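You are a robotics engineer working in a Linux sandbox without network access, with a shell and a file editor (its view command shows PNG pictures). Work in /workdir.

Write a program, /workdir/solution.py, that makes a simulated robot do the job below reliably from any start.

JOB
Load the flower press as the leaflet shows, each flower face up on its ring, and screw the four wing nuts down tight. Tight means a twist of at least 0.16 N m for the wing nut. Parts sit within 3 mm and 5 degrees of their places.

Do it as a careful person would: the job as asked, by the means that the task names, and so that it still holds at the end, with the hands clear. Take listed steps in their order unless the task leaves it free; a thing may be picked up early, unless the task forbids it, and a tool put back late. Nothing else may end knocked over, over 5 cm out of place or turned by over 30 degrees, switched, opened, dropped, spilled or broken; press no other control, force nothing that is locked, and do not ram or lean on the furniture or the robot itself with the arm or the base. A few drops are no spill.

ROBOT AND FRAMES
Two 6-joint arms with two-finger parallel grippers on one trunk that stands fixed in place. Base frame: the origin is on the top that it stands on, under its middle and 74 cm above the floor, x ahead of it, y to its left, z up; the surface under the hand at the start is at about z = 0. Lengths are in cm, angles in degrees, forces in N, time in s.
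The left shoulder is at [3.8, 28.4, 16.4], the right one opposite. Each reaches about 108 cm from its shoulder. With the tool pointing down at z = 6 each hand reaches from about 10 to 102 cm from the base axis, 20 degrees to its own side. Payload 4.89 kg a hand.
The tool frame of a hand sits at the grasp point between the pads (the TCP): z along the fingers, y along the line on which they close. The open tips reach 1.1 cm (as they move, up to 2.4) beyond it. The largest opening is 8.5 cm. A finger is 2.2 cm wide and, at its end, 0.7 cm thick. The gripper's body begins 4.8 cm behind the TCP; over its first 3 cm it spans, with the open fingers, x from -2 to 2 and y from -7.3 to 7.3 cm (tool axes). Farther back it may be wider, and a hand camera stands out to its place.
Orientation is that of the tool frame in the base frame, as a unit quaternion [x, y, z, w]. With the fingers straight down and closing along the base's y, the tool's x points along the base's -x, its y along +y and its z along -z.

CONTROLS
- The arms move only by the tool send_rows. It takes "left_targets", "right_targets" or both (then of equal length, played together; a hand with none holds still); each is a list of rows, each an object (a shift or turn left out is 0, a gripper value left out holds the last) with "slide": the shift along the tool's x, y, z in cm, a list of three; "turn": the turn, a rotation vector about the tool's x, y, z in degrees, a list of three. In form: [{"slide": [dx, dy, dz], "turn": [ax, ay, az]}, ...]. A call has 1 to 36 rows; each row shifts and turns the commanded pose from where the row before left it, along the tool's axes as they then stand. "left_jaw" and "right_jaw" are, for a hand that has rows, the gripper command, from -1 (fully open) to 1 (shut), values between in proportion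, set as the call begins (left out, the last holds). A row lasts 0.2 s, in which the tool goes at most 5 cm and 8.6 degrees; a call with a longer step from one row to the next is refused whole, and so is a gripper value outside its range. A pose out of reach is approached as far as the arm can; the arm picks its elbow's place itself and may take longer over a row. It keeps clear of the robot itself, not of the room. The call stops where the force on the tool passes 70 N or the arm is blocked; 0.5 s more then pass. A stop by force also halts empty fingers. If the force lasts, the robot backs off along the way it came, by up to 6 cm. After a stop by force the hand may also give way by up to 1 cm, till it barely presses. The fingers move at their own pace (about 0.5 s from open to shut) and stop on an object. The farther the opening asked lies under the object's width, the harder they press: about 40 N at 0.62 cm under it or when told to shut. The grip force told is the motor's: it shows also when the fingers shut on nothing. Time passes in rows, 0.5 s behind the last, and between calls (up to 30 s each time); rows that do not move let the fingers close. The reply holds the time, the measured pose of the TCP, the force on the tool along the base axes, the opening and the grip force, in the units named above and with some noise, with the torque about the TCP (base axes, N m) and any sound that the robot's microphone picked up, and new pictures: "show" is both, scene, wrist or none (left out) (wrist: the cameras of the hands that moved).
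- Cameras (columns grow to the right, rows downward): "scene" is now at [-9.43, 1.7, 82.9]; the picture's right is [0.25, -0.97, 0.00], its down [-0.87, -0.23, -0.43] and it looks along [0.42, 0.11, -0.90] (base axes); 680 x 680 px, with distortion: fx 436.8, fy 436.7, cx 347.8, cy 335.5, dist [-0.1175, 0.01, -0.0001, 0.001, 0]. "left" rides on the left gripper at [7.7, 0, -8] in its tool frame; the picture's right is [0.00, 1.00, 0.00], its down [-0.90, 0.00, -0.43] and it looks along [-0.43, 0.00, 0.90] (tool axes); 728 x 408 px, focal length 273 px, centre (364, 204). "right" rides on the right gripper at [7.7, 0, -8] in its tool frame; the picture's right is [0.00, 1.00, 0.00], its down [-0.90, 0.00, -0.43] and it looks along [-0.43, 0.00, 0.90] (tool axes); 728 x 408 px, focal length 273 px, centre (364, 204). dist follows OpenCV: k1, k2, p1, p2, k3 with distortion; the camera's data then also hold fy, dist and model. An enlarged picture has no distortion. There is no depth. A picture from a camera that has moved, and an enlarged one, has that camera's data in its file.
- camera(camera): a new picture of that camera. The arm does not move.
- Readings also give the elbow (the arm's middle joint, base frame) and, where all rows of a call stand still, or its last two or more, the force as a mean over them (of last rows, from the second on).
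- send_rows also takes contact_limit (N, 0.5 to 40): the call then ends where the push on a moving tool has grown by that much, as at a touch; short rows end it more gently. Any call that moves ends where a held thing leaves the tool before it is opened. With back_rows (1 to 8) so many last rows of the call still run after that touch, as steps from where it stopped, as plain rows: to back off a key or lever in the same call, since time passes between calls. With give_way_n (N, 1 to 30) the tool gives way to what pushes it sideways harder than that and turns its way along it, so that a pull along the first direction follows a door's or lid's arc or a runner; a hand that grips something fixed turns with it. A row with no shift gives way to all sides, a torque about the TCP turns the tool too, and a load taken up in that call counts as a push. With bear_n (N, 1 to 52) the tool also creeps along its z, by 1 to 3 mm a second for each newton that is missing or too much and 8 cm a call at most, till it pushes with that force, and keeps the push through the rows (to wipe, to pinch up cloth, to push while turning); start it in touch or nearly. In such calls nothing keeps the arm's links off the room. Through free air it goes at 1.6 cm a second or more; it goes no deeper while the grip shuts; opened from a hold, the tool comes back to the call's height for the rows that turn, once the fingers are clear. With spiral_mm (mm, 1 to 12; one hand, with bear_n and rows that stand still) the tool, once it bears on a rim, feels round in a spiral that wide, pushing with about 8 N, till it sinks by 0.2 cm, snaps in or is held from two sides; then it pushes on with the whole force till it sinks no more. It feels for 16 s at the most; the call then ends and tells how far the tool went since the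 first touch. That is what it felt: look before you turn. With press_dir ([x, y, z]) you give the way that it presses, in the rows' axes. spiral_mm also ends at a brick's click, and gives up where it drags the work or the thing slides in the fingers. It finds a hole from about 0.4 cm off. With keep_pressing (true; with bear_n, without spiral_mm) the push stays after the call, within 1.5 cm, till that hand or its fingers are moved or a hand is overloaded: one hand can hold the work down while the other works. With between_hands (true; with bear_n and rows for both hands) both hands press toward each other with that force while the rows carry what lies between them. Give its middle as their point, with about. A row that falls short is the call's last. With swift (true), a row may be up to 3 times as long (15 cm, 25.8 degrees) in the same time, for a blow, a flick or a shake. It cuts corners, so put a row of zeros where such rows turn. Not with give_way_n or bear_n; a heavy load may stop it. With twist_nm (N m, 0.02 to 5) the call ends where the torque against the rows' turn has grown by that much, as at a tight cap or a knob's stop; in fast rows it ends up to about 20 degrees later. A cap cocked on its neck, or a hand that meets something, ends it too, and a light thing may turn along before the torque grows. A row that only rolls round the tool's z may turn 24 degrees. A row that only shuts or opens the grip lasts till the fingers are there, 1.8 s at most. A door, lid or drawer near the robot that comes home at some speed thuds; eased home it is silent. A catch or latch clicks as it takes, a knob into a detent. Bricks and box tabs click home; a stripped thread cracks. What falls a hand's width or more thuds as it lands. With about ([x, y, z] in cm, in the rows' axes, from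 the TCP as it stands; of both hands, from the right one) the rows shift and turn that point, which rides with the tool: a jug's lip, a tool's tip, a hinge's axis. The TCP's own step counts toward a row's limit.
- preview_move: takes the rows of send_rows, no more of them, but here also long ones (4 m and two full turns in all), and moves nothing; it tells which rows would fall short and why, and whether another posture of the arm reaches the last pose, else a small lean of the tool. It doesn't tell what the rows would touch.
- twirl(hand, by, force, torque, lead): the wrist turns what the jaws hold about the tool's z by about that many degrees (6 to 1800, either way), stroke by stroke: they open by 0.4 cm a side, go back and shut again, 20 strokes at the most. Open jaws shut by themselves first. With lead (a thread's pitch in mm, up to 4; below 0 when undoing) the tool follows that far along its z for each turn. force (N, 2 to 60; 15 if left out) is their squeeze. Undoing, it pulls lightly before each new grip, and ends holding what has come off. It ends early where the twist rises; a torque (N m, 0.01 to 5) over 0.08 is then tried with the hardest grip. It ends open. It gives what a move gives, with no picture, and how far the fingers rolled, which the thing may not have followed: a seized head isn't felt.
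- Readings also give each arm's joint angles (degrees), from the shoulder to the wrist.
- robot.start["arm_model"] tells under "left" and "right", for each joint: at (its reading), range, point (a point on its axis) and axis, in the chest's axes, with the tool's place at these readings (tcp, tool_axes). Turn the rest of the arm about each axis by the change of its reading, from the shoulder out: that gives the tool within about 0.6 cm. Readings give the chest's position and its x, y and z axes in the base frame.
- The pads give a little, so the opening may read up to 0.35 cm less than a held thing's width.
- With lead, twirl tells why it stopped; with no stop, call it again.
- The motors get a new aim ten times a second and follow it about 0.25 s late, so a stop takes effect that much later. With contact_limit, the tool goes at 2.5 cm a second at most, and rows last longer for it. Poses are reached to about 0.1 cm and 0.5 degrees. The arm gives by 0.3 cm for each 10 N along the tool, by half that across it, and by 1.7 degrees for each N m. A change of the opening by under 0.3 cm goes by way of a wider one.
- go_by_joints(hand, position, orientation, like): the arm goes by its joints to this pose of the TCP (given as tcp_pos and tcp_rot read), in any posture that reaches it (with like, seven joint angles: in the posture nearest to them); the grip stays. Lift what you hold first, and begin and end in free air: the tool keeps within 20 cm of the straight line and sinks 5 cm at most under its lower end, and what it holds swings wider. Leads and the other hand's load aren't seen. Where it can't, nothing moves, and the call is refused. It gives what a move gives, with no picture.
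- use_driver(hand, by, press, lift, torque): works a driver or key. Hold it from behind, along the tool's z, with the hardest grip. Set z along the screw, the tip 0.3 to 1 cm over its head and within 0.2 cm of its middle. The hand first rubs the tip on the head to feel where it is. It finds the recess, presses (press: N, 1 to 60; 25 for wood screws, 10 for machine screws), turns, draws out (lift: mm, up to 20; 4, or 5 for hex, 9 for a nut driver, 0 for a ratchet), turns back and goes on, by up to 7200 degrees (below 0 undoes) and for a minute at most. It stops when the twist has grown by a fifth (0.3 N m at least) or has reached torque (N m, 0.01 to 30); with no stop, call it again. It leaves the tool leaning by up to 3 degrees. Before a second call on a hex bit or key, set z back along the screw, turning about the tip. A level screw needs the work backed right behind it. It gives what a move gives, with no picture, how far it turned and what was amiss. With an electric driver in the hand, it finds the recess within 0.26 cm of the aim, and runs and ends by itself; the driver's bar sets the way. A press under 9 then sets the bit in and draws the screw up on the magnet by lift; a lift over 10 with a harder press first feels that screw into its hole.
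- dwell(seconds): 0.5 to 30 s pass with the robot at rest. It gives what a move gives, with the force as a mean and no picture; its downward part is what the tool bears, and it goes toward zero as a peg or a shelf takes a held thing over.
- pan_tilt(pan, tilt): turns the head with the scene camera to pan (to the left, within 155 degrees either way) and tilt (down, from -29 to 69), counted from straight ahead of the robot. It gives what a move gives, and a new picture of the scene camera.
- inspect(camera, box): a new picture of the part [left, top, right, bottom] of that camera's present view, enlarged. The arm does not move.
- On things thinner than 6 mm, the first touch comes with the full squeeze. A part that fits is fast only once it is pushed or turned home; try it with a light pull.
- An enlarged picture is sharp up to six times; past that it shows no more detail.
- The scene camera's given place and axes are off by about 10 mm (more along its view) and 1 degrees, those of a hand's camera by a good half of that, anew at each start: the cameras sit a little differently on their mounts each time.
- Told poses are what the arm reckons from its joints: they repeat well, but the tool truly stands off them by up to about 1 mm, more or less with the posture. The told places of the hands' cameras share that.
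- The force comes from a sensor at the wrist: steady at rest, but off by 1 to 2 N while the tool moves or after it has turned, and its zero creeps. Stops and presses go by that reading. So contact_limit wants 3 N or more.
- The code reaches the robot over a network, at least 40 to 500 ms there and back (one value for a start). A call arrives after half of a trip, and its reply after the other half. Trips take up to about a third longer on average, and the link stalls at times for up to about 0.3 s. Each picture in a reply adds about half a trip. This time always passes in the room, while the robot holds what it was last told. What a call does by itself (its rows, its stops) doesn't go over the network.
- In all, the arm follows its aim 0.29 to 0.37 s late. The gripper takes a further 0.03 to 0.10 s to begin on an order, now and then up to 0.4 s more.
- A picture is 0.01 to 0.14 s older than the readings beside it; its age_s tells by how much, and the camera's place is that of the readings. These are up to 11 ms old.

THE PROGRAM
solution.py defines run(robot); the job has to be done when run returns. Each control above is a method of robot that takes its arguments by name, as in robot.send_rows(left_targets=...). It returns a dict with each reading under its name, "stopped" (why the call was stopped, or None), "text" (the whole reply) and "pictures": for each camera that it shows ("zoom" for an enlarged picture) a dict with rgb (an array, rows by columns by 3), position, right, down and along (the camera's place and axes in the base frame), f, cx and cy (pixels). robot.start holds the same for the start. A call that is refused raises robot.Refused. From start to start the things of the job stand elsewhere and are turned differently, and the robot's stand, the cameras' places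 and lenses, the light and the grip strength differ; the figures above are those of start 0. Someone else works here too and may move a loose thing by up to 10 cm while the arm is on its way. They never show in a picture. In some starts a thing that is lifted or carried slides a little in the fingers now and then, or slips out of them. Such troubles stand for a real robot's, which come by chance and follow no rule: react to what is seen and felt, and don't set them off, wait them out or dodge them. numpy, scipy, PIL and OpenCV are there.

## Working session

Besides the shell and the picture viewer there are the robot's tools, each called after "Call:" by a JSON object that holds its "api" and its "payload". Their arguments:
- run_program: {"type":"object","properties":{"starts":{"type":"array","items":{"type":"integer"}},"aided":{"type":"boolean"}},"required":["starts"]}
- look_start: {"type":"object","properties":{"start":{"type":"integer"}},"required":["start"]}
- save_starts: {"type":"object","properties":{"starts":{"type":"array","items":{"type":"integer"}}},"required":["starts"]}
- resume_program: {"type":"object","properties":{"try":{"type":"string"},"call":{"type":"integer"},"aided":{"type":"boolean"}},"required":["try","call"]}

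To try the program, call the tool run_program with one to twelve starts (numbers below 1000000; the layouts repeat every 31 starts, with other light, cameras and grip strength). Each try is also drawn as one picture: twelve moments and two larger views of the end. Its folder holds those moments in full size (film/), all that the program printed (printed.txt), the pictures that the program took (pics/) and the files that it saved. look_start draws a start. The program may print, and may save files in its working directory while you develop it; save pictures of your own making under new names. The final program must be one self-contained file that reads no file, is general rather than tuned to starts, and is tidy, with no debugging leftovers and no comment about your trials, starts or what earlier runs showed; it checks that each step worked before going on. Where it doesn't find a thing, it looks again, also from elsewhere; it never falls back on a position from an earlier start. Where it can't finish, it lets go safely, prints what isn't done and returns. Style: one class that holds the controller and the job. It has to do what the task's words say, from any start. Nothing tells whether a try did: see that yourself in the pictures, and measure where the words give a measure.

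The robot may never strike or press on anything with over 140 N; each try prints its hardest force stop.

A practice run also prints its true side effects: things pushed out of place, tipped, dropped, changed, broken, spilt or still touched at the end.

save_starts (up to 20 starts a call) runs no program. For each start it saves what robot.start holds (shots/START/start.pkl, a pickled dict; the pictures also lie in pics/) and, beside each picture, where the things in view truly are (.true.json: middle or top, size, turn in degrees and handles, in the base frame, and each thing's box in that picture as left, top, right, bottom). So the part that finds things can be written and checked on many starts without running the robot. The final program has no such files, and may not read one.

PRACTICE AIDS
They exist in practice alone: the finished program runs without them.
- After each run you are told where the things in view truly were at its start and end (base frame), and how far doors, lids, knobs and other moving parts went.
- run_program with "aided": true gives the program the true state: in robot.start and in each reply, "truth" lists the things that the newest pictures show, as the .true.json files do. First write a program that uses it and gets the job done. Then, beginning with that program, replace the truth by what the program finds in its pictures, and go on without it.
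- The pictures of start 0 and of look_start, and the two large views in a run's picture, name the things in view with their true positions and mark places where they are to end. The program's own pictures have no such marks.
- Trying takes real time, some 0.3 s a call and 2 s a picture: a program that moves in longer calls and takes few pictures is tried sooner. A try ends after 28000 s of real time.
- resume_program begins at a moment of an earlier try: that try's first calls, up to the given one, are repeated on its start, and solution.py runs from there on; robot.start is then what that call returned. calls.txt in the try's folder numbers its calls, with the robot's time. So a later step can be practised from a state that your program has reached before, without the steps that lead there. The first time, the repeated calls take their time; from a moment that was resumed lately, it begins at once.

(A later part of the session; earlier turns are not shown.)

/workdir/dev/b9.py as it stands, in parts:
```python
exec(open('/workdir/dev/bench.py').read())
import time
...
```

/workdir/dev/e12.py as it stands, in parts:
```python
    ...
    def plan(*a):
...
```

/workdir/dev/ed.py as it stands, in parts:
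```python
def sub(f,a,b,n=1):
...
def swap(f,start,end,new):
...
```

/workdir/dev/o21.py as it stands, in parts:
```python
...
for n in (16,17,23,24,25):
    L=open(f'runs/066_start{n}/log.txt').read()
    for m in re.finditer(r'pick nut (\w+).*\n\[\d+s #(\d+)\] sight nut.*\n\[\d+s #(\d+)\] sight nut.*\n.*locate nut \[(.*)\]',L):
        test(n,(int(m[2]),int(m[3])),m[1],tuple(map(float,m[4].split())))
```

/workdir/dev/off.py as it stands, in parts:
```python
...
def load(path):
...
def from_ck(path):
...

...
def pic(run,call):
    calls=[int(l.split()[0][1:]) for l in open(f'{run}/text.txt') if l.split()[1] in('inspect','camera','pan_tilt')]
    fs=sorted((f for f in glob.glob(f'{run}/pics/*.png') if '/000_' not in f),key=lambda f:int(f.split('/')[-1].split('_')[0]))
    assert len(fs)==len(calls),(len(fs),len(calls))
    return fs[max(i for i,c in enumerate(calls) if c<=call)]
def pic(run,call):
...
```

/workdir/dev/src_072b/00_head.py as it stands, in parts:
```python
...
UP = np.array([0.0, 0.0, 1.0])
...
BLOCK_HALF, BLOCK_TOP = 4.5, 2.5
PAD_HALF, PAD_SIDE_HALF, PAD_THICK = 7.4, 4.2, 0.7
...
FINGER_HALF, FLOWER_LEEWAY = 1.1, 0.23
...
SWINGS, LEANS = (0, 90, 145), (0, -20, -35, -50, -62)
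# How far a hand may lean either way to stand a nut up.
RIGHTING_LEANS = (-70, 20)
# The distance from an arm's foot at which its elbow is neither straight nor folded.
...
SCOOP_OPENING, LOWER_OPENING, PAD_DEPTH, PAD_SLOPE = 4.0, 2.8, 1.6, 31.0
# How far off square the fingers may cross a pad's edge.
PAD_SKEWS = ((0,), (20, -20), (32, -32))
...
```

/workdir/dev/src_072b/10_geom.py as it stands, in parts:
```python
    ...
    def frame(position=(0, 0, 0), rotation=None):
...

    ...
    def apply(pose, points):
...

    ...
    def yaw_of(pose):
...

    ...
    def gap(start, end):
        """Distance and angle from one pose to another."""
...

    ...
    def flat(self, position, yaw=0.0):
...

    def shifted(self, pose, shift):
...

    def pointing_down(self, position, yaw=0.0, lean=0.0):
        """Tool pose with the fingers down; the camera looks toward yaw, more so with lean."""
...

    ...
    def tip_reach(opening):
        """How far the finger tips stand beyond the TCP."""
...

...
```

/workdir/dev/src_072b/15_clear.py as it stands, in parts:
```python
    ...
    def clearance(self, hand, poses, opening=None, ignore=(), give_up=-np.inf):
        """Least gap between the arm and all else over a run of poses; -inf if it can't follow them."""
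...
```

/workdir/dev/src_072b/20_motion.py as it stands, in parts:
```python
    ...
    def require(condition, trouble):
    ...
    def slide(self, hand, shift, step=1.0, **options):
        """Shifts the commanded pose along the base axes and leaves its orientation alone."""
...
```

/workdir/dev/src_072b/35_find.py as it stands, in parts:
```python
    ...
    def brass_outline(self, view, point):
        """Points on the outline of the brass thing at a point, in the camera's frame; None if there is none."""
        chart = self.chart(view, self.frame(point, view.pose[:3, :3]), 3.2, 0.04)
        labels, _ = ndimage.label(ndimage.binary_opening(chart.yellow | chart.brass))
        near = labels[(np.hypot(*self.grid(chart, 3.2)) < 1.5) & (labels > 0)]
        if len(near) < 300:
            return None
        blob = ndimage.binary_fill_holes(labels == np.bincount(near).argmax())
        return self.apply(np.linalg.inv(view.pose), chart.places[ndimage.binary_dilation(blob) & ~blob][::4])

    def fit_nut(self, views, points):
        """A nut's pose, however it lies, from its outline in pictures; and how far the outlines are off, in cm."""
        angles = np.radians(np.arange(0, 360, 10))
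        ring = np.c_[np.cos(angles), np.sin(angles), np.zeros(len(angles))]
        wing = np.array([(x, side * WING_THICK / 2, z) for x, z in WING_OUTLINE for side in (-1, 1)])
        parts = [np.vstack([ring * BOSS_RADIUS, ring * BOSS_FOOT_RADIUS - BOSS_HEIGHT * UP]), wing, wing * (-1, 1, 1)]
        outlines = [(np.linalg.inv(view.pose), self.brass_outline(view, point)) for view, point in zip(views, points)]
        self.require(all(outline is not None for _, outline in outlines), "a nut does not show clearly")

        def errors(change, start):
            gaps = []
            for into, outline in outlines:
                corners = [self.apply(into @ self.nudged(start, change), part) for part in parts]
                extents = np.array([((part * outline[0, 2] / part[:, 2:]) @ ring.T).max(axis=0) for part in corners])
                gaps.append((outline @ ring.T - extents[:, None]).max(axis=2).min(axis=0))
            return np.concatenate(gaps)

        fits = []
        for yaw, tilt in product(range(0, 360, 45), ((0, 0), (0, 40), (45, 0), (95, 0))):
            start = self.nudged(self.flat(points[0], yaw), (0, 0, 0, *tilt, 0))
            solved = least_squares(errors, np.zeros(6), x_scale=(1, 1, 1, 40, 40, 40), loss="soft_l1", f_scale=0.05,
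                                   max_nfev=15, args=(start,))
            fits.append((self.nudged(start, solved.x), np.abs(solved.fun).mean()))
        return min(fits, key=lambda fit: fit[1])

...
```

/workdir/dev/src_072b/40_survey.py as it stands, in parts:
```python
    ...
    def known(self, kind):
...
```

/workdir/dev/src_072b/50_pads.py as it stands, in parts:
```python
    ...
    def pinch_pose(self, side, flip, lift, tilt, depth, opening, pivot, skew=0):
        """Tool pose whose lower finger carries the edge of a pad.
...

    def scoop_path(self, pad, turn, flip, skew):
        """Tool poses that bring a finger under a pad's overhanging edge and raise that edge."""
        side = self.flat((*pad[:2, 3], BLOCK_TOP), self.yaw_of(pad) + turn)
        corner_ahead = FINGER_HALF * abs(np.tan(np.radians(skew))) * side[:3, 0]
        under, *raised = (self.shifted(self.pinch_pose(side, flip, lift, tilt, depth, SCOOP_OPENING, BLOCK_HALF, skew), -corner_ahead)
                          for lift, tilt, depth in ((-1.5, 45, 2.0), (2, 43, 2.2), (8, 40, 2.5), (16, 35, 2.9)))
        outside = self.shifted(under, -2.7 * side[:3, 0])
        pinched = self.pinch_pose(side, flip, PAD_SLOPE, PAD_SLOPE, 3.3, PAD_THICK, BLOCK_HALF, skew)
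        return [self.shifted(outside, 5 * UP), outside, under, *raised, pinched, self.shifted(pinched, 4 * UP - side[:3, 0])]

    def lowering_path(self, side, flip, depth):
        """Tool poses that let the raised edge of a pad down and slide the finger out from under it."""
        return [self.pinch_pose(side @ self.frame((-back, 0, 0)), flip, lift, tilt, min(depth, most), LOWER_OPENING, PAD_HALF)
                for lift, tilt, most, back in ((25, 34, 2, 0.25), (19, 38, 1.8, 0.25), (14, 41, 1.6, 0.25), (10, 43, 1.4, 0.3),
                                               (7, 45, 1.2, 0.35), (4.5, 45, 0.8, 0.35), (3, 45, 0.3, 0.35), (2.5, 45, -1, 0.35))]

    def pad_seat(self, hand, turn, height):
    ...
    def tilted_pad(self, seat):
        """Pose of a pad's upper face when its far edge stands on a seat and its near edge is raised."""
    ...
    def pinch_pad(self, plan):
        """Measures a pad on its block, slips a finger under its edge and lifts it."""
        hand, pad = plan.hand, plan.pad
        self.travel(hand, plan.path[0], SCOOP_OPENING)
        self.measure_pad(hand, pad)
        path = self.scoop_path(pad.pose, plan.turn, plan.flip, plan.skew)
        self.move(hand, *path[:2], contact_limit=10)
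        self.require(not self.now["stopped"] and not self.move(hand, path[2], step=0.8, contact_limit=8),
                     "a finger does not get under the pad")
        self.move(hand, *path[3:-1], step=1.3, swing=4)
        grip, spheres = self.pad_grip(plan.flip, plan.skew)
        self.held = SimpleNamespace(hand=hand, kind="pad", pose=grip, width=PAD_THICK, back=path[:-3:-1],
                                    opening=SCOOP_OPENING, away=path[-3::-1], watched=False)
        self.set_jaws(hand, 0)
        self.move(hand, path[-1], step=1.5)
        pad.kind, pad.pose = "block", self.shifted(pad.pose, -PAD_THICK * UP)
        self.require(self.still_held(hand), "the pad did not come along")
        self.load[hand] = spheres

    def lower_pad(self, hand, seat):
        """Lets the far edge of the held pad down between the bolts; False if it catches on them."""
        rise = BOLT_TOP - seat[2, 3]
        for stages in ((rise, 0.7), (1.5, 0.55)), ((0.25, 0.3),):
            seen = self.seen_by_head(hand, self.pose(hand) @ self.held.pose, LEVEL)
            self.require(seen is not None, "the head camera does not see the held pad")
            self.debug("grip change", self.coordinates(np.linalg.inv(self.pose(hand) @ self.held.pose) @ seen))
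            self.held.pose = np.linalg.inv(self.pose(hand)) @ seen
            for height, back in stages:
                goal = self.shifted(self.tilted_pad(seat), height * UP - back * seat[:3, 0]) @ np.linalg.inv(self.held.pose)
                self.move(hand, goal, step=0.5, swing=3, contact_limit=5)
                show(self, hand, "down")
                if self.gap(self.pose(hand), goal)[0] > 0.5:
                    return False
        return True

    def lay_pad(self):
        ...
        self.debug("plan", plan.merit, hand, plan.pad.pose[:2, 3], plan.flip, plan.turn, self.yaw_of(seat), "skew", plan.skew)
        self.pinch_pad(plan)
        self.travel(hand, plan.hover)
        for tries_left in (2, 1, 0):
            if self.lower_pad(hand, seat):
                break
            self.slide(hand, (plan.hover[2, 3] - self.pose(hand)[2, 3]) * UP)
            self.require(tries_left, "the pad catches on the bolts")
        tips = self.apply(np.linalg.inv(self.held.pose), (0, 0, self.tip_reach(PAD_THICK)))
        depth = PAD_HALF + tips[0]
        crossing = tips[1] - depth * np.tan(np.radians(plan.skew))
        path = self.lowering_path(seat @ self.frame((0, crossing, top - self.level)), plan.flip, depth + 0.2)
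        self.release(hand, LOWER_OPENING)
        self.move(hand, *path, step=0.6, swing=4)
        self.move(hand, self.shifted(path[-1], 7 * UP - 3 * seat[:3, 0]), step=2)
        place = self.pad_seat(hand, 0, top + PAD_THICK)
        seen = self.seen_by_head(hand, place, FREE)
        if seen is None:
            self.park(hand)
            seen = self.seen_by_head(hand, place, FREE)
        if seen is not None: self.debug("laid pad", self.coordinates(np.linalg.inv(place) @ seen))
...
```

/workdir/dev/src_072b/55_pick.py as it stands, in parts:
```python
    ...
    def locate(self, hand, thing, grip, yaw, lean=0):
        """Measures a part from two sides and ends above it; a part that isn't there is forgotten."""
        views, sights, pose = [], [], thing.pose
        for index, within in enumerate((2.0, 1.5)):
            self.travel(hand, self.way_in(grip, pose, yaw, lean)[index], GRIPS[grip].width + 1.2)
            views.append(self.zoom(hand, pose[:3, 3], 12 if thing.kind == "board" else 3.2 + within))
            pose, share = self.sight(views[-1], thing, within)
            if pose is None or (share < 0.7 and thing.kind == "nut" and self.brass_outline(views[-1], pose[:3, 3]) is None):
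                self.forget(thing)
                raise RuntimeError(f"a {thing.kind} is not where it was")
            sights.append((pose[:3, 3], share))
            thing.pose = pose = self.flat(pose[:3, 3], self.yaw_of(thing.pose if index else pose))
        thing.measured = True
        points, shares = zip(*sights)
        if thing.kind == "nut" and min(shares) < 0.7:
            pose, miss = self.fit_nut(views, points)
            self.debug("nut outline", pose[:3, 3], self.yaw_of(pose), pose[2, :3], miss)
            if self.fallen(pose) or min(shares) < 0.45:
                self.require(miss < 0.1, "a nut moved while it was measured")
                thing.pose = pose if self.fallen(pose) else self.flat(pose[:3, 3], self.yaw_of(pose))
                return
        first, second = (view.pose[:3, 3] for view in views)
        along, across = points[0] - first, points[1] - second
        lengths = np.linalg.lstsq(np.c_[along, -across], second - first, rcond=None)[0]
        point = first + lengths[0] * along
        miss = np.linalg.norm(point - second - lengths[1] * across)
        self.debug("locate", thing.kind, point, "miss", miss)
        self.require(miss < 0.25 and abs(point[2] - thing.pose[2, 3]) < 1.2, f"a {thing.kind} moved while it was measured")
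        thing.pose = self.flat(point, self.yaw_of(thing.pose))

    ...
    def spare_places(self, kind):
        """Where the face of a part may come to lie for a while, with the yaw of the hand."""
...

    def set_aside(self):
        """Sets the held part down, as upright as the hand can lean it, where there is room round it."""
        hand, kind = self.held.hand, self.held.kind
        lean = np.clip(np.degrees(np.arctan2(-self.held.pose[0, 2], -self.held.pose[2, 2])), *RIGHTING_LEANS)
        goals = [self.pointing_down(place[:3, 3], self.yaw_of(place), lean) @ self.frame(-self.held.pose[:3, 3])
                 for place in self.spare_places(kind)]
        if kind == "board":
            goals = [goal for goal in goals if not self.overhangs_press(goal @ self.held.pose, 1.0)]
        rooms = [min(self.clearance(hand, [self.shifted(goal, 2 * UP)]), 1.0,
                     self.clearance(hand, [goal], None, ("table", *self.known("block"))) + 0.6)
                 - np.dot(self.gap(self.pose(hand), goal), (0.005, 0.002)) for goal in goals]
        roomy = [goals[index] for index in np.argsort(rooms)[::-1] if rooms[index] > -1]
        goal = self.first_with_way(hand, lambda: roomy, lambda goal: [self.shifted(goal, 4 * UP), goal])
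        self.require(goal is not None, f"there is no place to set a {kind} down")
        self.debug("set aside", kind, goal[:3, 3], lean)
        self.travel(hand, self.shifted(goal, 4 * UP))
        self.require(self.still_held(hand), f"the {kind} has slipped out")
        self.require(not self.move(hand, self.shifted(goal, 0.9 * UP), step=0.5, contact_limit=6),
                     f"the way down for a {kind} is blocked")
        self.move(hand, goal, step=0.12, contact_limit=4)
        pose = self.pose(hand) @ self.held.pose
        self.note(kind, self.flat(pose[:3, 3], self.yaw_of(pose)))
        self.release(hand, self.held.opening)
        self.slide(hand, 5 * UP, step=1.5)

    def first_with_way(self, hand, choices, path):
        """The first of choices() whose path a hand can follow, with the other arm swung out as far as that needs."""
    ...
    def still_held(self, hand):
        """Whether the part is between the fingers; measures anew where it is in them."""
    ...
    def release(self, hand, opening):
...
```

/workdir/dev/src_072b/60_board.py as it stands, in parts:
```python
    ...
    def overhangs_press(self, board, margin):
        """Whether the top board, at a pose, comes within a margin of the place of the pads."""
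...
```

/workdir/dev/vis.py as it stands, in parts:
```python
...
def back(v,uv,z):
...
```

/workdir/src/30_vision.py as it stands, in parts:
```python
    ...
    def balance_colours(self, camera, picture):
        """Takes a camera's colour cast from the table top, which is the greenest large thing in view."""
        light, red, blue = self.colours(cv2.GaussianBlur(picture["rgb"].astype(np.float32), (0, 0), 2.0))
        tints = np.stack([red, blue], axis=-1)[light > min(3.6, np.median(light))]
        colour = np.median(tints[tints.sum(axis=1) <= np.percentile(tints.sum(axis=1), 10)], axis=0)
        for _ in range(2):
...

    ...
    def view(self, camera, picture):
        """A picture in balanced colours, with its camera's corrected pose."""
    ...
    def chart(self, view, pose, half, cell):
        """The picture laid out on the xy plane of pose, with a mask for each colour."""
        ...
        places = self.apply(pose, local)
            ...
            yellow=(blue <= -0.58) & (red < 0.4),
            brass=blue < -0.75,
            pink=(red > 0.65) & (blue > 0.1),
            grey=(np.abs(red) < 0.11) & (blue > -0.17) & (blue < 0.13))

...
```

View /tmp/m.png

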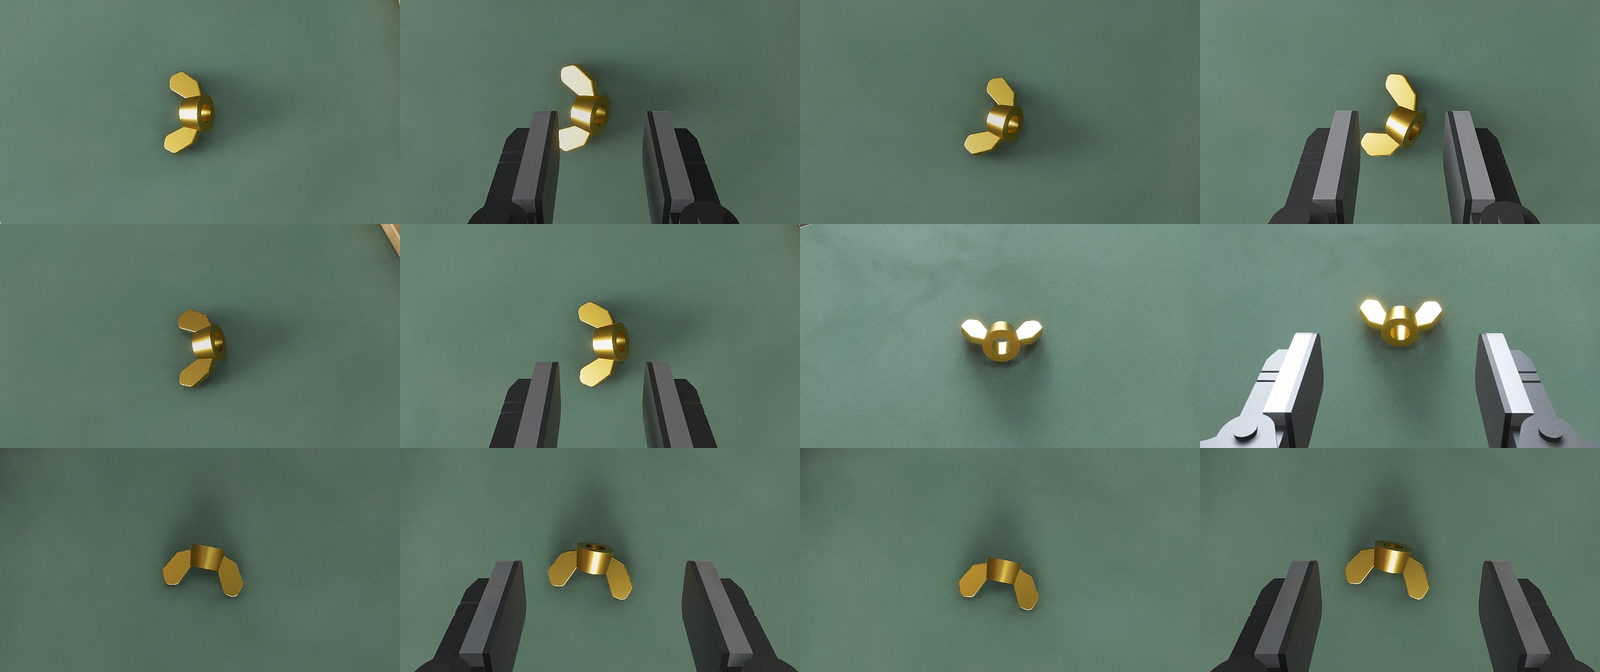

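```bash
cd /workdir; sed -i 's/\[light > min(3.6, np.median(light))\]/[light >= min(3.6, np.median(light))]/' src/30_vision.py; ls runs/072_start29/*.pkl; grep -l "nut outline" runs/*/log.txt | while read f; do echo $f $(grep -c "nut outline" $f); done; cat > /tmp/n.py <<'E'
exec(open('/workdir/dev/bench.py').read())
import re,time
def cases(run):
    s=from_ck(sorted(glob.glob(run+'/ck_s*.pkl'))[0]); out=[]
    L=[l for l in open(run+'/log.txt')]
    for i,l in enumerate(L):
        if 'nut outline' in l:
            c=int(l.split()[1][1:-1]); sights=[x for x in L[max(0,i-12):i] if 'sight nut' in x]
            calls=sorted({int(x.split()[1][1:-1]) for x in sights})[-2:]
            views=[];points=[]
            for k in calls:
                best=max((x for x in sights if int(x.split()[1][1:-1])==k),key=lambda x:float(x.split()[4]))
                points.append(np.array(re.findall(r'\[([^\]]*)\]',best)[1].split(),float))
                line=[t for t in open(run+'/text.txt') if t.startswith(f'#{k} ')][0]
                cam='left' if "'left'" in line else 'right'
                views.append(s.view(cam,load(pic(run,k))))
            out.append((c,views,points,l.strip()[l.index('outline'):]))
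    return s,out
E
cat > /tmp/n1.py <<'E'
exec(open('/tmp/n.py').read())
s,C=cases('runs/072_start29'); tiles=[]
for c,views,points,l in C:
    pose,miss=s.fit_nut(views,points); print(c,pose[:3,3],pose[:3,2],round(miss,3),'|',l)
    for v,p in zip(views,points):
        ch=s.chart(v,s.frame(p,v.pose[:3,:3]),3.2,0.04); im=np.clip(ch.rgb,0,255).astype(np.uint8).copy()
        o=s.brass_outline(v,p); o=s.apply(np.linalg.inv(ch.pose)@v.pose,o)
        for x,y,_ in o: im[int(round(x/0.04+80)),int(round(y/0.04+80))]=(255,0,0)
        tiles.append(im)
while len(tiles)%8: tiles.append(tiles[0]*0)
Image.fromarray(np.vstack([np.hstack(tiles[i:i+8]) for i in range(0,len(tiles),8)])).save('/tmp/m.png')
E
python3 /tmp/n1.py
```

```text
runs/072_start29/ck_s1_100.pkl
runs/072_start29/ck_s2_100.pkl
runs/072_start29/ck_s3_120.pkl
runs/072_start29/ck_s4_247.pkl
runs/072_start29/ck_s5_267.pkl
runs/072_start29/ck_s6_301.pkl
runs/072_start29/ck_s7_321.pkl
runs/072_start29/ck_s8_343.pkl
runs/072_start29/ck_s9_517.pkl
runs/068_start19/log.txt 2
runs/068_start21/log.txt 2
runs/072_start26/log.txt 1
runs/072_start29/log.txt 12
runs/072_start30/log.txt 1
runs/072_start50/log.txt 2
runs/072_start52/log.txt 3
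runs/072_start54/log.txt 2
658 [ 23.4  -51.28   0.91] [-0.38 -0.92  0.05] 0.115 | outline [ 23.39 -51.29   0.86] -23.655 [-0.32  0.95  0.04] 0.115
676 [ 23.35 -51.27   0.71] [-0.39 -0.92 -0.11] 0.115 | outline [ 23.28 -51.34   0.47] 157.541 [ 0.11 -0.79  0.6 ] 0.111
694 [ 23.33 -51.4    0.87] [-0.33 -0.85  0.4 ] 0.099 | outline [ 23.38 -51.41   0.93] -23.32 [0.04 0.98 0.22] 0.103
712 [ 23.28 -51.37   0.61] [-0.38 -0.82 -0.43] 0.083 | outline [ 23.22 -51.33   0.47] -21.956 [-0.04  0.91 -0.42] 0.097
722 [ 23.35 -50.99   1.83] [-0.33 -0.77  0.54] 0.077 | outline [ 23.22 -51.2    1.05] 168.403 [-0.16 -0.41  0.9 ] 0.072
732 [ 23.32 -51.45   0.74] [-0.38 -0.83 -0.42] 0.064 | outline [ 23.34 -51.34   0.52] -21.431 [-0.1   0.95 -0.29] 0.067
742 [ 23.22 -51.24   0.98] [-0.27 -0.66  0.7 ] 0.091 | outline [ 23.57 -50.76   1.44] -10.364 [-0.02  0.65 -0.76] 0.094
752 [ 23.33 -51.45   0.71] [-0.37 -0.82 -0.44] 0.079 | outline [ 23.33 -51.46   0.78] -21.774 [-0.05  0.95 -0.3 ] 0.069
762 [ 23.54 -50.6    1.72] [0.07 0.22 0.97] 0.067 | outline [ 23.51 -50.47   2.  ] -19.63 [ 0.09 -0.2   0.98] 0.093
782 [ 23.27 -51.35   0.55] [-0.38 -0.84 -0.38] 0.083 | outline [ 23.3  -51.3    0.41] -22.952 [-0.04  0.99 -0.12] 0.084
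792 [ 23.24 -51.08   0.52] [0.02 0.25 0.97] 0.095 | outline [ 23.28 -51.19   1.05] 155.098 [ 0.02 -0.51  0.86] 0.085
799 [ 23.26 -51.28   0.84] [-0.38 -0.89 -0.25] 0.069 | outline [ 23.44 -50.98   0.7 ] 154.698 [0.17 0.27 0.95] 0.104
```

View /tmp/m.png

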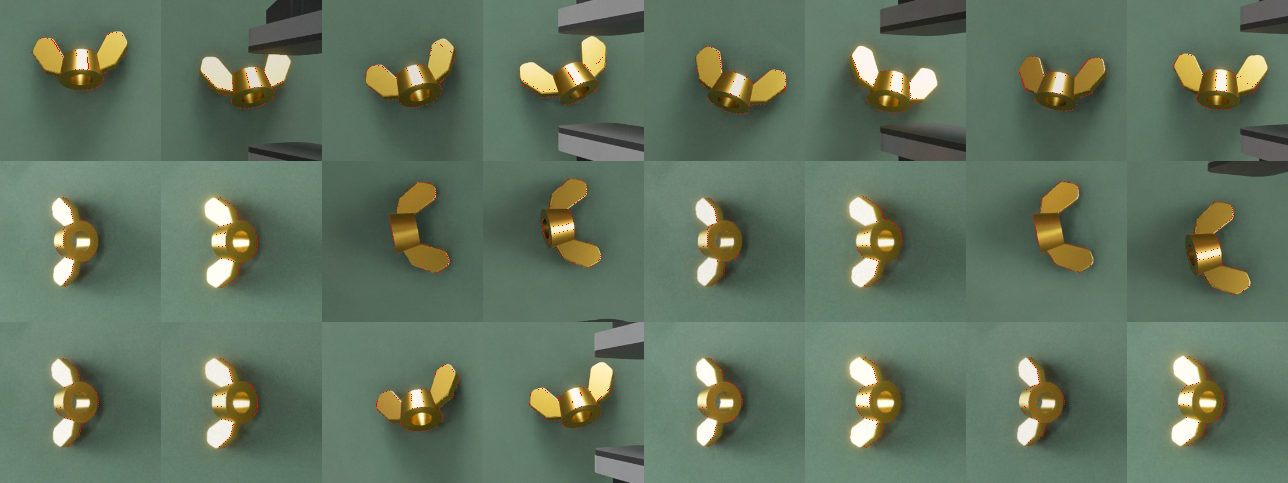

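```bash
cd /workdir; cat > /tmp/ed2.py <<'E'
exec(open('dev/ed.py').read())
sub('35_find.py','''        labels, _ = ndimage.label(ndimage.binary_opening(chart.yellow | chart.brass))
''','''        labels, _ = ndimage.label(ndimage.binary_closing(ndimage.binary_opening(chart.yellow | chart.brass | chart.glare)))
''')
sub('30_vision.py','''            brass=blue < -0.75,
''','''            brass=blue < -0.75,
            glare=((light > 5.0) & (red > -0.08) & (blue < -0.1)) | (light > 5.4),
''')
sub('35_find.py','((0, 0), (0, 40), (45, 0), (95, 0))','((0, 0), (0, 40), (55, 0), (110, 0))')
E
python3 /tmp/ed2.py; sed -i 's#^s,C=cases(.runs/072_start29.); tiles=\[\]#import sys; tiles=[]; ALL=[(s,c) for r in sys.argv[1:] for s,C in [cases("runs/"+r)] for c in C]#; s#^for c,views,points,l in C:#for s,(c,views,points,l) in ALL:#' /tmp/n1.py; time python3 /tmp/n1.py 072_start29 068_start19 068_start21 072_start26 072_start30 072_start50 072_start52 072_start54
```

```text
658 [ 23.33 -51.39   0.49] [-0.33 -0.79  0.52] 0.068 | outline [ 23.39 -51.29   0.86] -23.655 [-0.32  0.95  0.04] 0.115
676 [ 23.32 -51.4    0.76] [-0.35 -0.81 -0.47] 0.027 | outline [ 23.28 -51.34   0.47] 157.541 [ 0.11 -0.79  0.6 ] 0.111
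694 [ 23.3  -51.4    0.77] [-0.33 -0.81 -0.48] 0.027 | outline [ 23.38 -51.41   0.93] -23.32 [0.04 0.98 0.22] 0.103
712 [ 23.35 -51.45   0.95] [-0.36 -0.79 -0.49] 0.02 | outline [ 23.22 -51.33   0.47] -21.956 [-0.04  0.91 -0.42] 0.097
722 [ 23.25 -51.26   0.83] [-0.37 -0.88 -0.31] 0.026 | outline [ 23.22 -51.2    1.05] 168.403 [-0.16 -0.41  0.9 ] 0.072
732 [ 23.32 -51.49   0.85] [-0.36 -0.78 -0.51] 0.035 | outline [ 23.34 -51.34   0.52] -21.431 [-0.1   0.95 -0.29] 0.067
742 [ 23.23 -51.28   0.73] [-0.34 -0.82 -0.46] 0.038 | outline [ 23.57 -50.76   1.44] -10.364 [-0.02  0.65 -0.76] 0.094
752 [ 23.32 -51.57   0.96] [-0.39 -0.85 -0.36] 0.041 | outline [ 23.33 -51.46   0.78] -21.774 [-0.05  0.95 -0.3 ] 0.069
762 [ 23.25 -51.29   0.74] [-0.37 -0.84 -0.41] 0.029 | outline [ 23.51 -50.47   2.  ] -19.63 [ 0.09 -0.2   0.98] 0.093
782 [ 23.37 -51.4    0.86] [-0.37 -0.8  -0.47] 0.026 | outline [ 23.3  -51.3    0.41] -22.952 [-0.04  0.99 -0.12] 0.084
792 [ 23.25 -51.29   0.76] [-0.35 -0.85 -0.4 ] 0.032 | outline [ 23.28 -51.19   1.05] 155.098 [ 0.02 -0.51  0.86] 0.085
799 [ 23.23 -51.32   0.67] [-0.37 -0.84 -0.39] 0.033 | outline [ 23.44 -50.98   0.7 ] 154.698 [0.17 0.27 0.95] 0.104
151 [ 44.17 -31.11   0.78] [ 0.19 -0.98 -0.05] 0.026 | outline [ 44.17 -31.09   0.76] -169.858 [-0.2  -0.98 -0.02] 0.029
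158 [ 44.15 -31.1    0.76] [ 0.2  -0.98 -0.06] 0.026 | outline [ 44.15 -31.07   0.7 ] 11.158 [ 0.18  0.98 -0.11] 0.026
155 [ 25.08 -28.99   1.43] [ 0.04 -0.73  0.68] 0.027 | outline [ 25.08 -28.96   1.36] 89.161 [0.71 0.04 0.7 ] 0.027
162 [ 25.05 -28.95   1.33] [ 0.04 -0.74  0.67] 0.02 | outline [ 25.06 -28.95   1.33] 89.206 [0.73 0.04 0.68] 0.022
635 [ 13.43 -29.44   0.97] [ 0.03 -0.    1.  ] 0.034 | outline [ 13.41 -29.44   0.94] -4.596 [-0.02 -0.    1.  ] 0.036
626 [ 13.45 -31.15   0.83] [ 0.02 -0.01  1.  ] 0.033 | outline [ 13.47 -31.13   0.9 ] -174.954 [-0.   -0.02  1.  ] 0.033
528 [ 44.08 -31.18   0.57] [ 0.2  -0.97 -0.1 ] 0.029 | outline [ 44.08 -31.19   0.72] 9.621 [ 0.27  0.96 -0.08] 0.036
535 [ 44.09 -31.22   0.82] [ 0.21 -0.98 -0.04] 0.026 | outline [ 44.09 -31.2    0.74] 11.396 [ 0.2   0.98 -0.09] 0.028
561 [ 25.08 -28.93   1.31] [ 0.02 -0.72  0.7 ] 0.021 | outline [ 25.09 -28.93   1.31] -90.804 [-0.73 -0.03  0.69] 0.023
568 [ 25.06 -28.97   1.34] [-0.02 -0.72  0.69] 0.027 | outline [ 25.13 -28.95   1.17] -98.084 [-0.8  -0.13  0.58] 0.033
702 [ 7.68 -3.68  0.89] [0.01 0.02 1.  ] 0.048 | outline [ 7.64 -3.65  0.82] -1.176 [-0.03 -0.    1.  ] 0.047
521 [ 40.51 -19.33   0.96] [-0.02  0.03  1.  ] 0.031 | outline [ 40.52 -19.34   0.95] 130.25 [-0.03  0.01  1.  ] 0.03
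590 [ 21.02 -34.19   1.05] [-0.01  0.    1.  ] 0.03 | outline [ 21.02 -34.18   1.09] -164.659 [0.02 0.01 1.  ] 0.031
real	0m18.324s
user	0m17.897s
sys	0m0.372s
```

View /tmp/m.png

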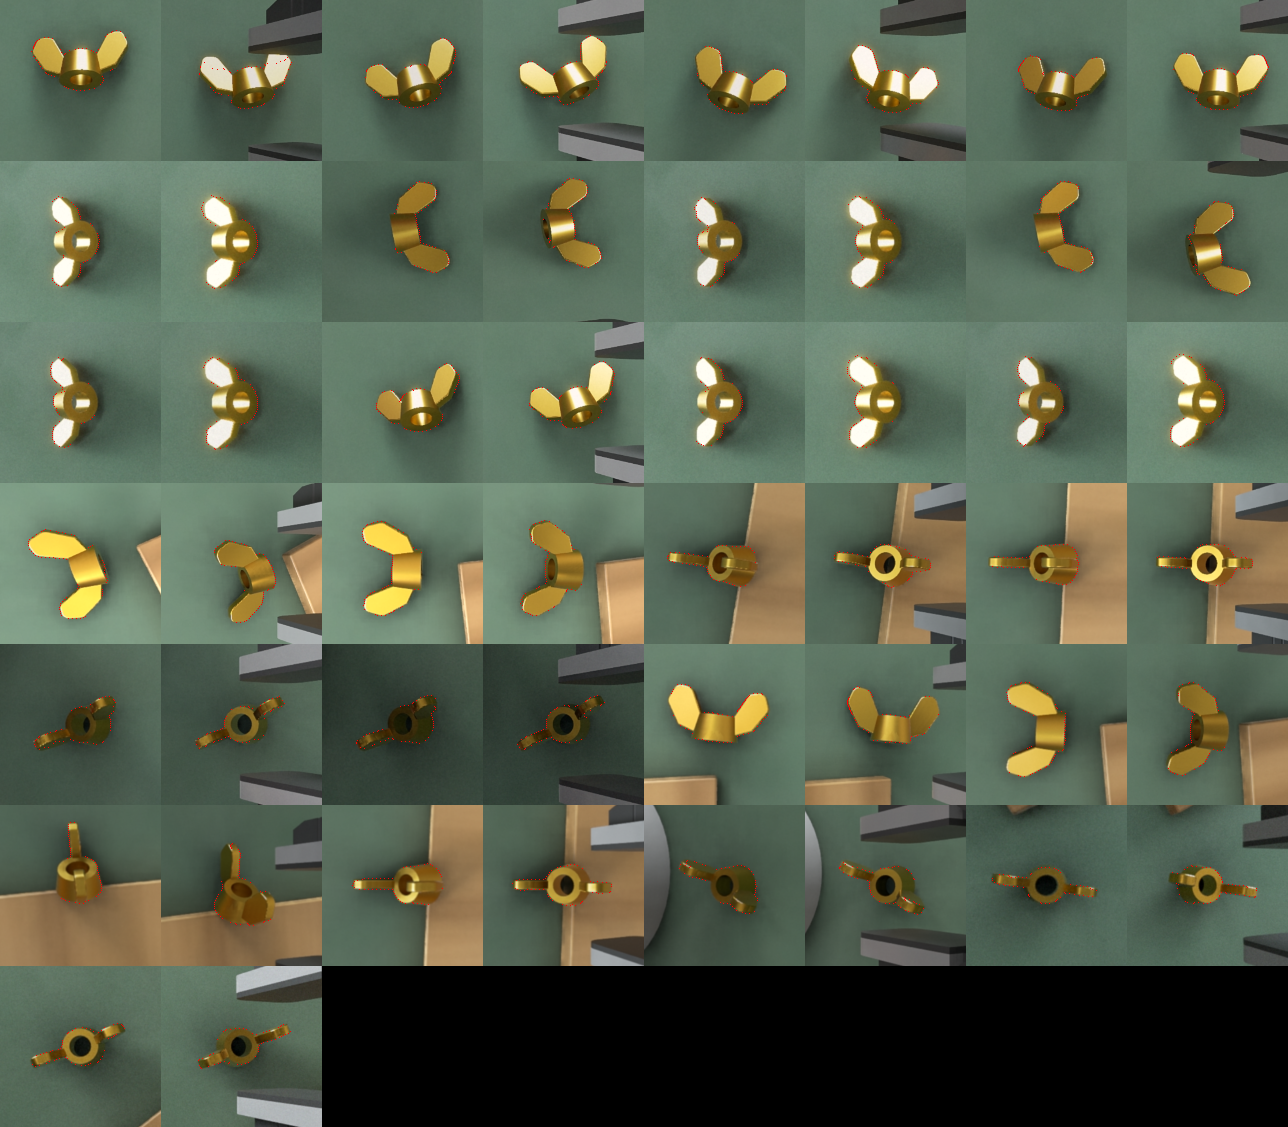

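```bash
cd /workdir; python3 - <<'E'
import glob,re,numpy as np
R=[]
for f in sorted(glob.glob('runs/0[67]*/log.txt')):
    if f<'runs/060': continue
    L=open(f).read().splitlines(); plan=None
    for i,l in enumerate(L):
        if '] plan ' in l: plan=l; 
        if 'laid pad' in l and plan:
            v=np.array(re.findall(r'\[([^\]]*)\]',l)[1].split(),float)
            ring=[x for x in L[i+1:i+8] if '] rings' in x]
            r=np.array(re.findall(r'\[([^\]]*)\]',ring[0])[1].split(),float) if ring else None
            p=plan.split('] ')[-1].split(); yaw=float(p[2]); c,s=np.cos(np.radians(yaw)),np.sin(np.radians(yaw))
            loc=lambda v:(c*v[0]+s*v[1],-s*v[0]+c*v[1])
            g=[x for x in L[:i] if 'grip change' in x][-2:]
            R.append((f[5:-8],plan.split()[4],p,v,r,loc(v),loc(r) if r is not None else None,g))
np.set_printoptions(precision=2,suppress=True,linewidth=200)
A=np.array([[*x[3][:2],*x[4][:2],*x[5],*x[6]] for x in R if x[4] is not None]); print(len(R),len(A)); print('mean',A.mean(0)); print('std',A.std(0)); print((A[:,:2]-A[:,2:4]).mean(0),(A[:,:2]-A[:,2:4]).std(0))
for x in R:
    e=np.hypot(*(x[4][:2] if x[4] is not None else x[3][:2]-(0.1,0.03)))
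    if e>0.16: print(x[0],x[1],x[2],'head',x[3][[0,1,5]],'hand',x[4][[0,1,5]] if x[4] is not None else None,'loc',np.array(x[6] or x[5]),[g[g.index('change')+7:] for g in x[7]])
E
```

```text
101 58
mean [ 0.07  0.04 -0.02  0.02 -0.06  0.01  0.01 -0.01]
std [0.08 0.07 0.07 0.06 0.1  0.07 0.09 0.04]
[0.09 0.02] [0.05 0.03]
060_start104 right ['1', '270', '-179.759'] head [-0.12 -0.01  0.39] hand [-0.21 -0.02  0.35] loc [0.21 0.02] ['[0.48 0.04 0.   0.   0.   0.04]', '[ 0.01 -0.02  0.    0.    0.    0.05]']
060_start135 right ['1', '180', '179.949'] head [ 0.26 -0.05 -0.32] hand None loc [-0.26  0.05] ['[-0.24 -0.03  0.    0.    0.    0.35]', '[ 0.02  0.    0.   -0.    0.   -0.05]']
060_start67 left ['-1', '270', '-90.073'] head [0.11 0.2  0.2 ] hand [-0.01  0.21  0.12] loc [-0.21 -0.01] ['[ 0.19  0.    0.    0.   -0.   -0.31]', '[-0.04 -0.01 -0.    0.    0.   -0.  ]']
060_start71 left ['-1', '180', '-179.979'] head [-0.06 -0.01 -0.11] hand None loc [0.06 0.01] ['[ 0.21 -0.07  0.    0.   -0.   -0.04]', '[-0.    0.04 -0.    0.    0.    0.02]']
066_start17 right ['1', '0', '89.924'] head [-0.03 -0.17  0.28] hand None loc [-0.17  0.03] ['[-0.22  0.03  0.   -0.    0.    0.35]', '[ 0.04  0.   -0.   -0.    0.   -0.09]']
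066_start22 right ['-1', '90', '-179.884'] head [0.3  0.03 0.06] hand [ 0.26 -0.   -0.05] loc [-0.26  0.  ] ['[ 0.06  0.13 -0.   -0.   -0.   -0.12]', '[ 0.   -0.02  0.   -0.    0.   -0.05]']
066_start22 left ['1', '270', '-90.037'] head [0.04 0.21 0.29] hand [-0.03  0.18  0.2 ] loc [-0.18 -0.03] ['[ 0.12  0.13 -0.    0.   -0.    0.06]', '[-0.03  0.03  0.    0.    0.   -0.01]']
069_start20 left ['-1', '0', '-179.971', 'skew', '32'] head [-0.08  0.   -0.14] hand None loc [ 0.08 -0.  ] ['[ 0.66 -0.62  0.    0.    0.   -2.46]', '[ 0.    0.03 -0.    0.    0.    0.09]']
072_start28 right ['-1', '180', '-90.022', 'skew', '0'] head [ 0.17  0.24 -0.12] hand [ 0.01  0.24 -0.07] loc [-0.24  0.01] ['[-0.08 -0.07  0.   -0.   -0.   -0.45]', '[ 0.08  0.07  0.    0.   -0.    0.05]']
072_start28 left ['-1', '0', '-179.974', 'skew', '0'] head [ 0.28 -0.06 -0.61] hand None loc [-0.28  0.06] ['[-0.03 -0.13 -0.    0.   -0.   -0.58]', '[-0.07  0.   -0.   -0.    0.    0.03]']
072_start29 left ['1', '0', '89.961', 'skew', '0'] head [0.19 0.2  0.36] hand None loc [ 0.2  -0.19] ['[ 0.71  0.05  0.    0.   -0.   -0.23]', '[-0.01 -0.02 -0.    0.   -0.   -0.01]']
072_start30 right ['-1', '270', '-179.942', 'skew', '0'] head [0.42 0.02 0.18] hand None loc [-0.42 -0.02] ['[-1.23  0.06  0.    0.    0.   -0.21]', '[-0.02 -0.08 -0.   -0.   -0.   -0.05]']
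```

```bash
cd /workdir; python3 - <<'E'
import glob,re,numpy as np,json
for t in json.load(open('shots/0/pics/000_scene.true.json'))['things']:
    if t['name'] in('blotter pad',): print(t); break
R=[]
for f in sorted(glob.glob('runs/0[67]*/log.txt')):
    if f<'runs/060': continue
    L=open(f).read().splitlines(); plan=None
    for i,l in enumerate(L):
        if '] plan ' in l: plan=l; pi=i
        if 'laid pad' in l and plan:
            v=np.array(re.findall(r'\[([^\]]*)\]',l)[1].split(),float)
            ring=[x for x in L[i+1:i+8] if '] rings' in x]
            r=np.array(re.findall(r'\[([^\]]*)\]',ring[0])[1].split(),float) if ring else v-(0.09,0.02,0,0,0,0)
            p=plan.split('] ')[-1].split(); yaw=float(p[2]); c,s=np.cos(np.radians(yaw)),np.sin(np.radians(yaw))
            g=[np.array(re.findall(r'\[([^\]]*)\]',x)[1].split(),float) for x in L[pi:i] if 'grip change' in x]
            R.append((sum(x[0] for x in g),c*r[0]+s*r[1],round(yaw/90)%4,round(v[2],1),f[5:-8]))
R.sort()
for k in range(0,len(R),10): 
    a=np.array([x[:2] for x in R[k:k+10]]); print(a.mean(0).round(2),a[:,1].round(2))
for d in range(4):
    a=np.array([x[:2] for x in R if x[2]==d]); print(d,len(a),a.mean(0).round(2),a.std(0).round(2))
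E
```

```text
{'name': 'blotter pad', 'centre': [25.0, 32.4, 2.9], 'size': [14.8, 14.8, 0.7], 'yaw': -75.0, 'tilt': 0, 'foot_top_z': [2.5, 3.2], 'box': [210, 283, 285, 350]}
[-0.24 -0.12] [-0.33 -0.13 -0.17 -0.19 -0.1  -0.19 -0.05 -0.12  0.01  0.04]
[ 0.02 -0.02] [ 0.06 -0.24 -0.    0.07 -0.02 -0.03 -0.01  0.06 -0.05  0.  ]
[ 0.07 -0.05] [ 0.11 -0.02 -0.26 -0.11 -0.06 -0.    0.02 -0.18 -0.02 -0.  ]
[0.11 0.01] [ 0.    0.01  0.03 -0.12  0.16 -0.07  0.01  0.05  0.05 -0.  ]
[ 0.13 -0.04] [ 0.    0.04  0.04 -0.1  -0.08  0.02 -0.02  0.05 -0.21 -0.12]
[0.17 0.06] [-0.02  0.08  0.04  0.11  0.1   0.1   0.08 -0.02  0.09  0.07]
[0.21 0.06] [ 0.02  0.08  0.04  0.09  0.14  0.15  0.02  0.09 -0.1   0.05]
[0.27 0.05] [ 0.1   0.08 -0.02 -0.01  0.05  0.06 -0.04  0.03  0.08  0.12]
[0.44 0.05] [-0.05  0.04  0.12  0.02  0.1   0.11 -0.03  0.21 -0.03  0.06]
[0.71 0.07] [ 0.05 -0.    0.11  0.17  0.18  0.04 -0.07  0.05  0.07  0.08]
[0.98 0.09] [0.09]
0 0 nan nan
1 10 [0.37 0.05] [0.31 0.1 ]
2 70 [0.17 0.02] [0.28 0.09]
3 21 [ 0.22 -0.04] [0.23 0.09]<stdin>:21: RuntimeWarning: Mean of empty slice.
numpy/_core/_methods.py:144: RuntimeWarning: invalid value encountered in scalar divide
  ret = ret.dtype.type(ret / rcount)
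numpy/_core/_methods.py:222: RuntimeWarning: Degrees of freedom <= 0 for slice
  ret = _var(a, axis=axis, dtype=dtype, out=out, ddof=ddof,
numpy/_core/_methods.py:180: RuntimeWarning: invalid value encountered in divide
  arrmean = um.true_divide(arrmean, div, out=arrmean,
numpy/_core/_methods.py:214: RuntimeWarning: invalid value encountered in scalar divide
  ret = ret.dtype.type(ret / rcount)
```

```bash
cd /workdir; cat > /tmp/ed3.py <<'E'
exec(open('dev/ed.py').read())
sub('30_vision.py','glare=((light > 5.0) & (red > -0.08) & (blue < -0.1)) | (light > 5.4),','glare=((light > 4.9) & (np.abs(red) < 0.1) & (blue < -0.08)) | (light > 5.4),')
swap('50_pads.py','    def scoop_path','    def lowering_path','''    def scoop_path(self, pad, turn, flip, skew):
        """Tool poses that bring a finger under a pad's overhanging edge and raise that edge, away from an arm's foot."""
        side = self.flat((*pad[:2, 3], BLOCK_TOP), self.yaw_of(pad) + turn)
        outward = min(((pad[:3, 3] - arm.points[0]) * (1, 1, 0) for arm in self.arms.values()), key=np.linalg.norm)
        outward *= np.clip(CLEAR_OF_FOOT - np.linalg.norm(outward), 0, 2) / np.linalg.norm(outward)
        aside = side[:3, 1] * (side[:3, 1] @ outward)
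        corner_ahead = FINGER_HALF * abs(np.tan(np.radians(skew))) * side[:3, 0]
        under, *raised = (self.shifted(self.pinch_pose(side, flip, lift, tilt, depth, SCOOP_OPENING, BLOCK_HALF, skew),
                                       share * aside - corner_ahead)
                          for lift, tilt, depth, share in ((-1.5, 45, 2.0, 0), (2, 43, 2.2, 0), (8, 40, 2.5, 0.6), (16, 35, 2.9, 1)))
        outside = self.shifted(under, -2.7 * side[:3, 0])
        pinched = self.shifted(self.pinch_pose(side, flip, PAD_SLOPE, PAD_SLOPE, 3.3, PAD_THICK, BLOCK_HALF, skew), aside)
        lifted = self.shifted(pinched, 4 * UP - side[:3, 0] + outward / 2)
        return [self.shifted(outside, 5 * UP), outside, under, *raised, pinched, lifted]

''')
sub('00_head.py','''# How far off square''','''# The distance from an arm's foot to the middle of a pad that can be raised without touching it.
CLEAR_OF_FOOT = 18.0
# How far off square''')
sub('50_pads.py','''        pad.kind, pad.pose = "block"''','''        if not self.still_held(hand):
            self.slide(hand, 4 * UP, step=1.5)
        pad.kind, pad.pose = "block"''')
sub('50_pads.py','''    def lower_pad(self''','''    def hold_on_pad(self):
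        """How far the fingers reach over the held pad's edge, where along it, and how far they will drag it back."""
        x, y, _ = self.apply(np.linalg.inv(self.held.pose), (0, 0, self.tip_reach(PAD_THICK)))
        return PAD_HALF + x, y, np.clip((PAD_HALF + x - 1.4) / 4, 0, 0.2)

    def lower_pad(self''')
sub('50_pads.py','''                goal = self.shifted(self.tilted_pad(seat), height * UP - back * seat[:3, 0]) @ np.linalg.inv(self.held.pose)
''','''                shift = height * UP + (self.hold_on_pad()[2] - back) * seat[:3, 0]
                goal = self.shifted(self.tilted_pad(seat), shift) @ np.linalg.inv(self.held.pose)
''')
swap('50_pads.py','        tips = self.apply(np.linalg.inv(self.held.pose)','        self.release(hand, LOWER','''        depth, aside, drag = self.hold_on_pad()
        crossing = aside - depth * np.tan(np.radians(plan.skew))
        path = self.lowering_path(seat @ self.frame((drag, crossing, top - self.level)), plan.flip, depth + 0.2)
''')
swap('55_pick.py','        lean = np.clip(np.degrees(np.arctan2(-self.held','        self.debug("set aside"','''        upright = np.degrees(np.arctan2(-self.held.pose[0, 2], -self.held.pose[2, 2]))
        for lean in sorted({np.clip(upright, *span) for span in RIGHTING_LEANS}):
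            roomy = self.spare_poses(lean)
            goal = self.first_with_way(hand, lambda: roomy, lambda goal: [self.shifted(goal, 4 * UP), goal]) if roomy else None
            if goal is not None:
                break
        self.require(goal is not None, f"there is no place to set a {kind} down")
''')
sub('55_pick.py','''    def set_aside(self):''','''    def spare_poses(self, lean):
        """Tool poses with a lean that set the held part down for a while, those with room round them first."""
        hand, kind = self.held.hand, self.held.kind
        goals = [self.pointing_down(place[:3, 3], self.yaw_of(place), lean) @ self.frame(-self.held.pose[:3, 3])
                 for place in self.spare_places(kind)]
        if kind == "board":
            goals = [goal for goal in goals if not self.overhangs_press(goal @ self.held.pose, 1.0)]
        rooms = [min(self.clearance(hand, [self.shifted(goal, 2 * UP)]), 1.0,
                     self.clearance(hand, [goal], None, ("table", *self.known("block"))) + 0.6)
                 - np.dot(self.gap(self.pose(hand), goal), (0.005, 0.002)) for goal in goals]
        return [goals[index] for index in np.argsort(rooms)[::-1] if rooms[index] > -1]

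    def set_aside(self):''')
sub('00_head.py','''# How far a hand may lean either way to stand a nut up.
RIGHTING_LEANS = (-70, 20)''','''# How far a hand may lean either way to stand a nut up, with ample room and with little.
RIGHTING_LEANS = ((-82, 20), (-70, 20))''')
E
python3 /tmp/ed3.py; sed -n '/def spare_poses/,/def strays/p' src/55_pick.py; python3 /tmp/n1.py 072_start29 072_start50 072_start52 | cut -c1-70
```

```text
    def spare_poses(self, lean):
        """Tool poses with a lean that set the held part down for a while, those with room round them first."""
        hand, kind = self.held.hand, self.held.kind
        goals = [self.pointing_down(place[:3, 3], self.yaw_of(place), lean) @ self.frame(-self.held.pose[:3, 3])
                 for place in self.spare_places(kind)]
        if kind == "board":
            goals = [goal for goal in goals if not self.overhangs_press(goal @ self.held.pose, 1.0)]
        rooms = [min(self.clearance(hand, [self.shifted(goal, 2 * UP)]), 1.0,
                     self.clearance(hand, [goal], None, ("table", *self.known("block"))) + 0.6)
                 - np.dot(self.gap(self.pose(hand), goal), (0.005, 0.002)) for goal in goals]
        return [goals[index] for index in np.argsort(rooms)[::-1] if rooms[index] > -1]

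    def set_aside(self):
        """Sets the held part down, as upright as the hand can lean it, where there is room round it."""
        hand, kind = self.held.hand, self.held.kind
        upright = np.degrees(np.arctan2(-self.held.pose[0, 2], -self.held.pose[2, 2]))
        for lean in sorted({np.clip(upright, *span) for span in RIGHTING_LEANS}):
            roomy = self.spare_poses(lean)
            goal = self.first_with_way(hand, lambda: roomy, lambda goal: [self.shifted(goal, 4 * UP), goal]) if roomy else None
            if goal is not None:
                break
        self.require(goal is not None, f"there is no place to set a {kind} down")
        self.debug("set aside", kind, goal[:3, 3], lean)
        self.travel(hand, self.shifted(goal, 4 * UP))
        self.require(self.still_held(hand), f"the {kind} has slipped out")
        self.require(not self.move(hand, self.shifted(goal, 0.9 * UP), step=0.5, contact_limit=6),
                     f"the way down for a {kind} is blocked")
        self.move(hand, goal, step=0.12, contact_limit=4)
        pose = self.pose(hand) @ self.held.pose
        self.note(kind, self.flat(pose[:3, 3], self.yaw_of(pose)))
        self.release(hand, self.held.opening)
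        self.slide(hand, 5 * UP, step=1.5)

    def first_with_way(self, hand, choices, path):
        """The first of choices() whose path a hand can follow, with the other arm swung out as far as that needs."""
        for self.swing in SWINGS[SWINGS.index(self.swing):]:
            self.take_over(hand)
            for choice in choices()[:12]:
                if self.way_to(hand, *path(choice)):
                    return choice
        return None

    def strays(self, kind, place):
658 [ 23.31 -51.38   0.48] [-0.34 -0.82  0.46] 0.066 | outline [ 23.39
676 [ 23.3  -51.39   0.81] [-0.34 -0.8  -0.5 ] 0.035 | outline [ 23.28
694 [ 23.29 -51.39   0.79] [-0.34 -0.81 -0.47] 0.035 | outline [ 23.38
712 [ 23.34 -51.43   0.89] [-0.35 -0.79 -0.5 ] 0.018 | outline [ 23.22
722 [ 23.28 -51.24   0.98] [-0.41 -0.88 -0.26] 0.039 | outline [ 23.22
732 [ 23.33 -51.49   0.9 ] [-0.38 -0.86 -0.34] 0.03 | outline [ 23.34 
742 [ 23.2  -51.39   0.58] [-0.36 -0.85 -0.37] 0.041 | outline [ 23.57
752 [ 23.33 -51.49   0.82] [-0.38 -0.84 -0.38] 0.034 | outline [ 23.33
762 [ 23.29 -51.22   0.98] [-0.36 -0.84 -0.42] 0.033 | outline [ 23.51
782 [ 23.35 -51.39   0.8 ] [-0.36 -0.8  -0.48] 0.024 | outline [ 23.3 
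792 [ 23.23 -51.35   0.71] [-0.38 -0.86 -0.34] 0.044 | outline [ 23.28
799 [ 23.27 -51.3    0.86] [-0.16 -0.44  0.88] 0.049 | outline [ 23.44
528 [ 44.08 -31.19   0.77] [ 0.19 -0.98 -0.08] 0.034 | outline [ 44.08
535 [ 44.09 -31.2    0.78] [ 0.2  -0.98 -0.06] 0.027 | outline [ 44.09
561 [ 25.08 -28.94   1.32] [ 0.02 -0.72  0.69] 0.019 | outline [ 25.09
568 [ 25.06 -28.99   1.34] [-0.03 -0.76  0.65] 0.029 | outline [ 25.13
702 [ 7.65 -3.66  0.83] [0.01 0.01 1.  ] 0.049 | outline [ 7.64 -3.65 
```

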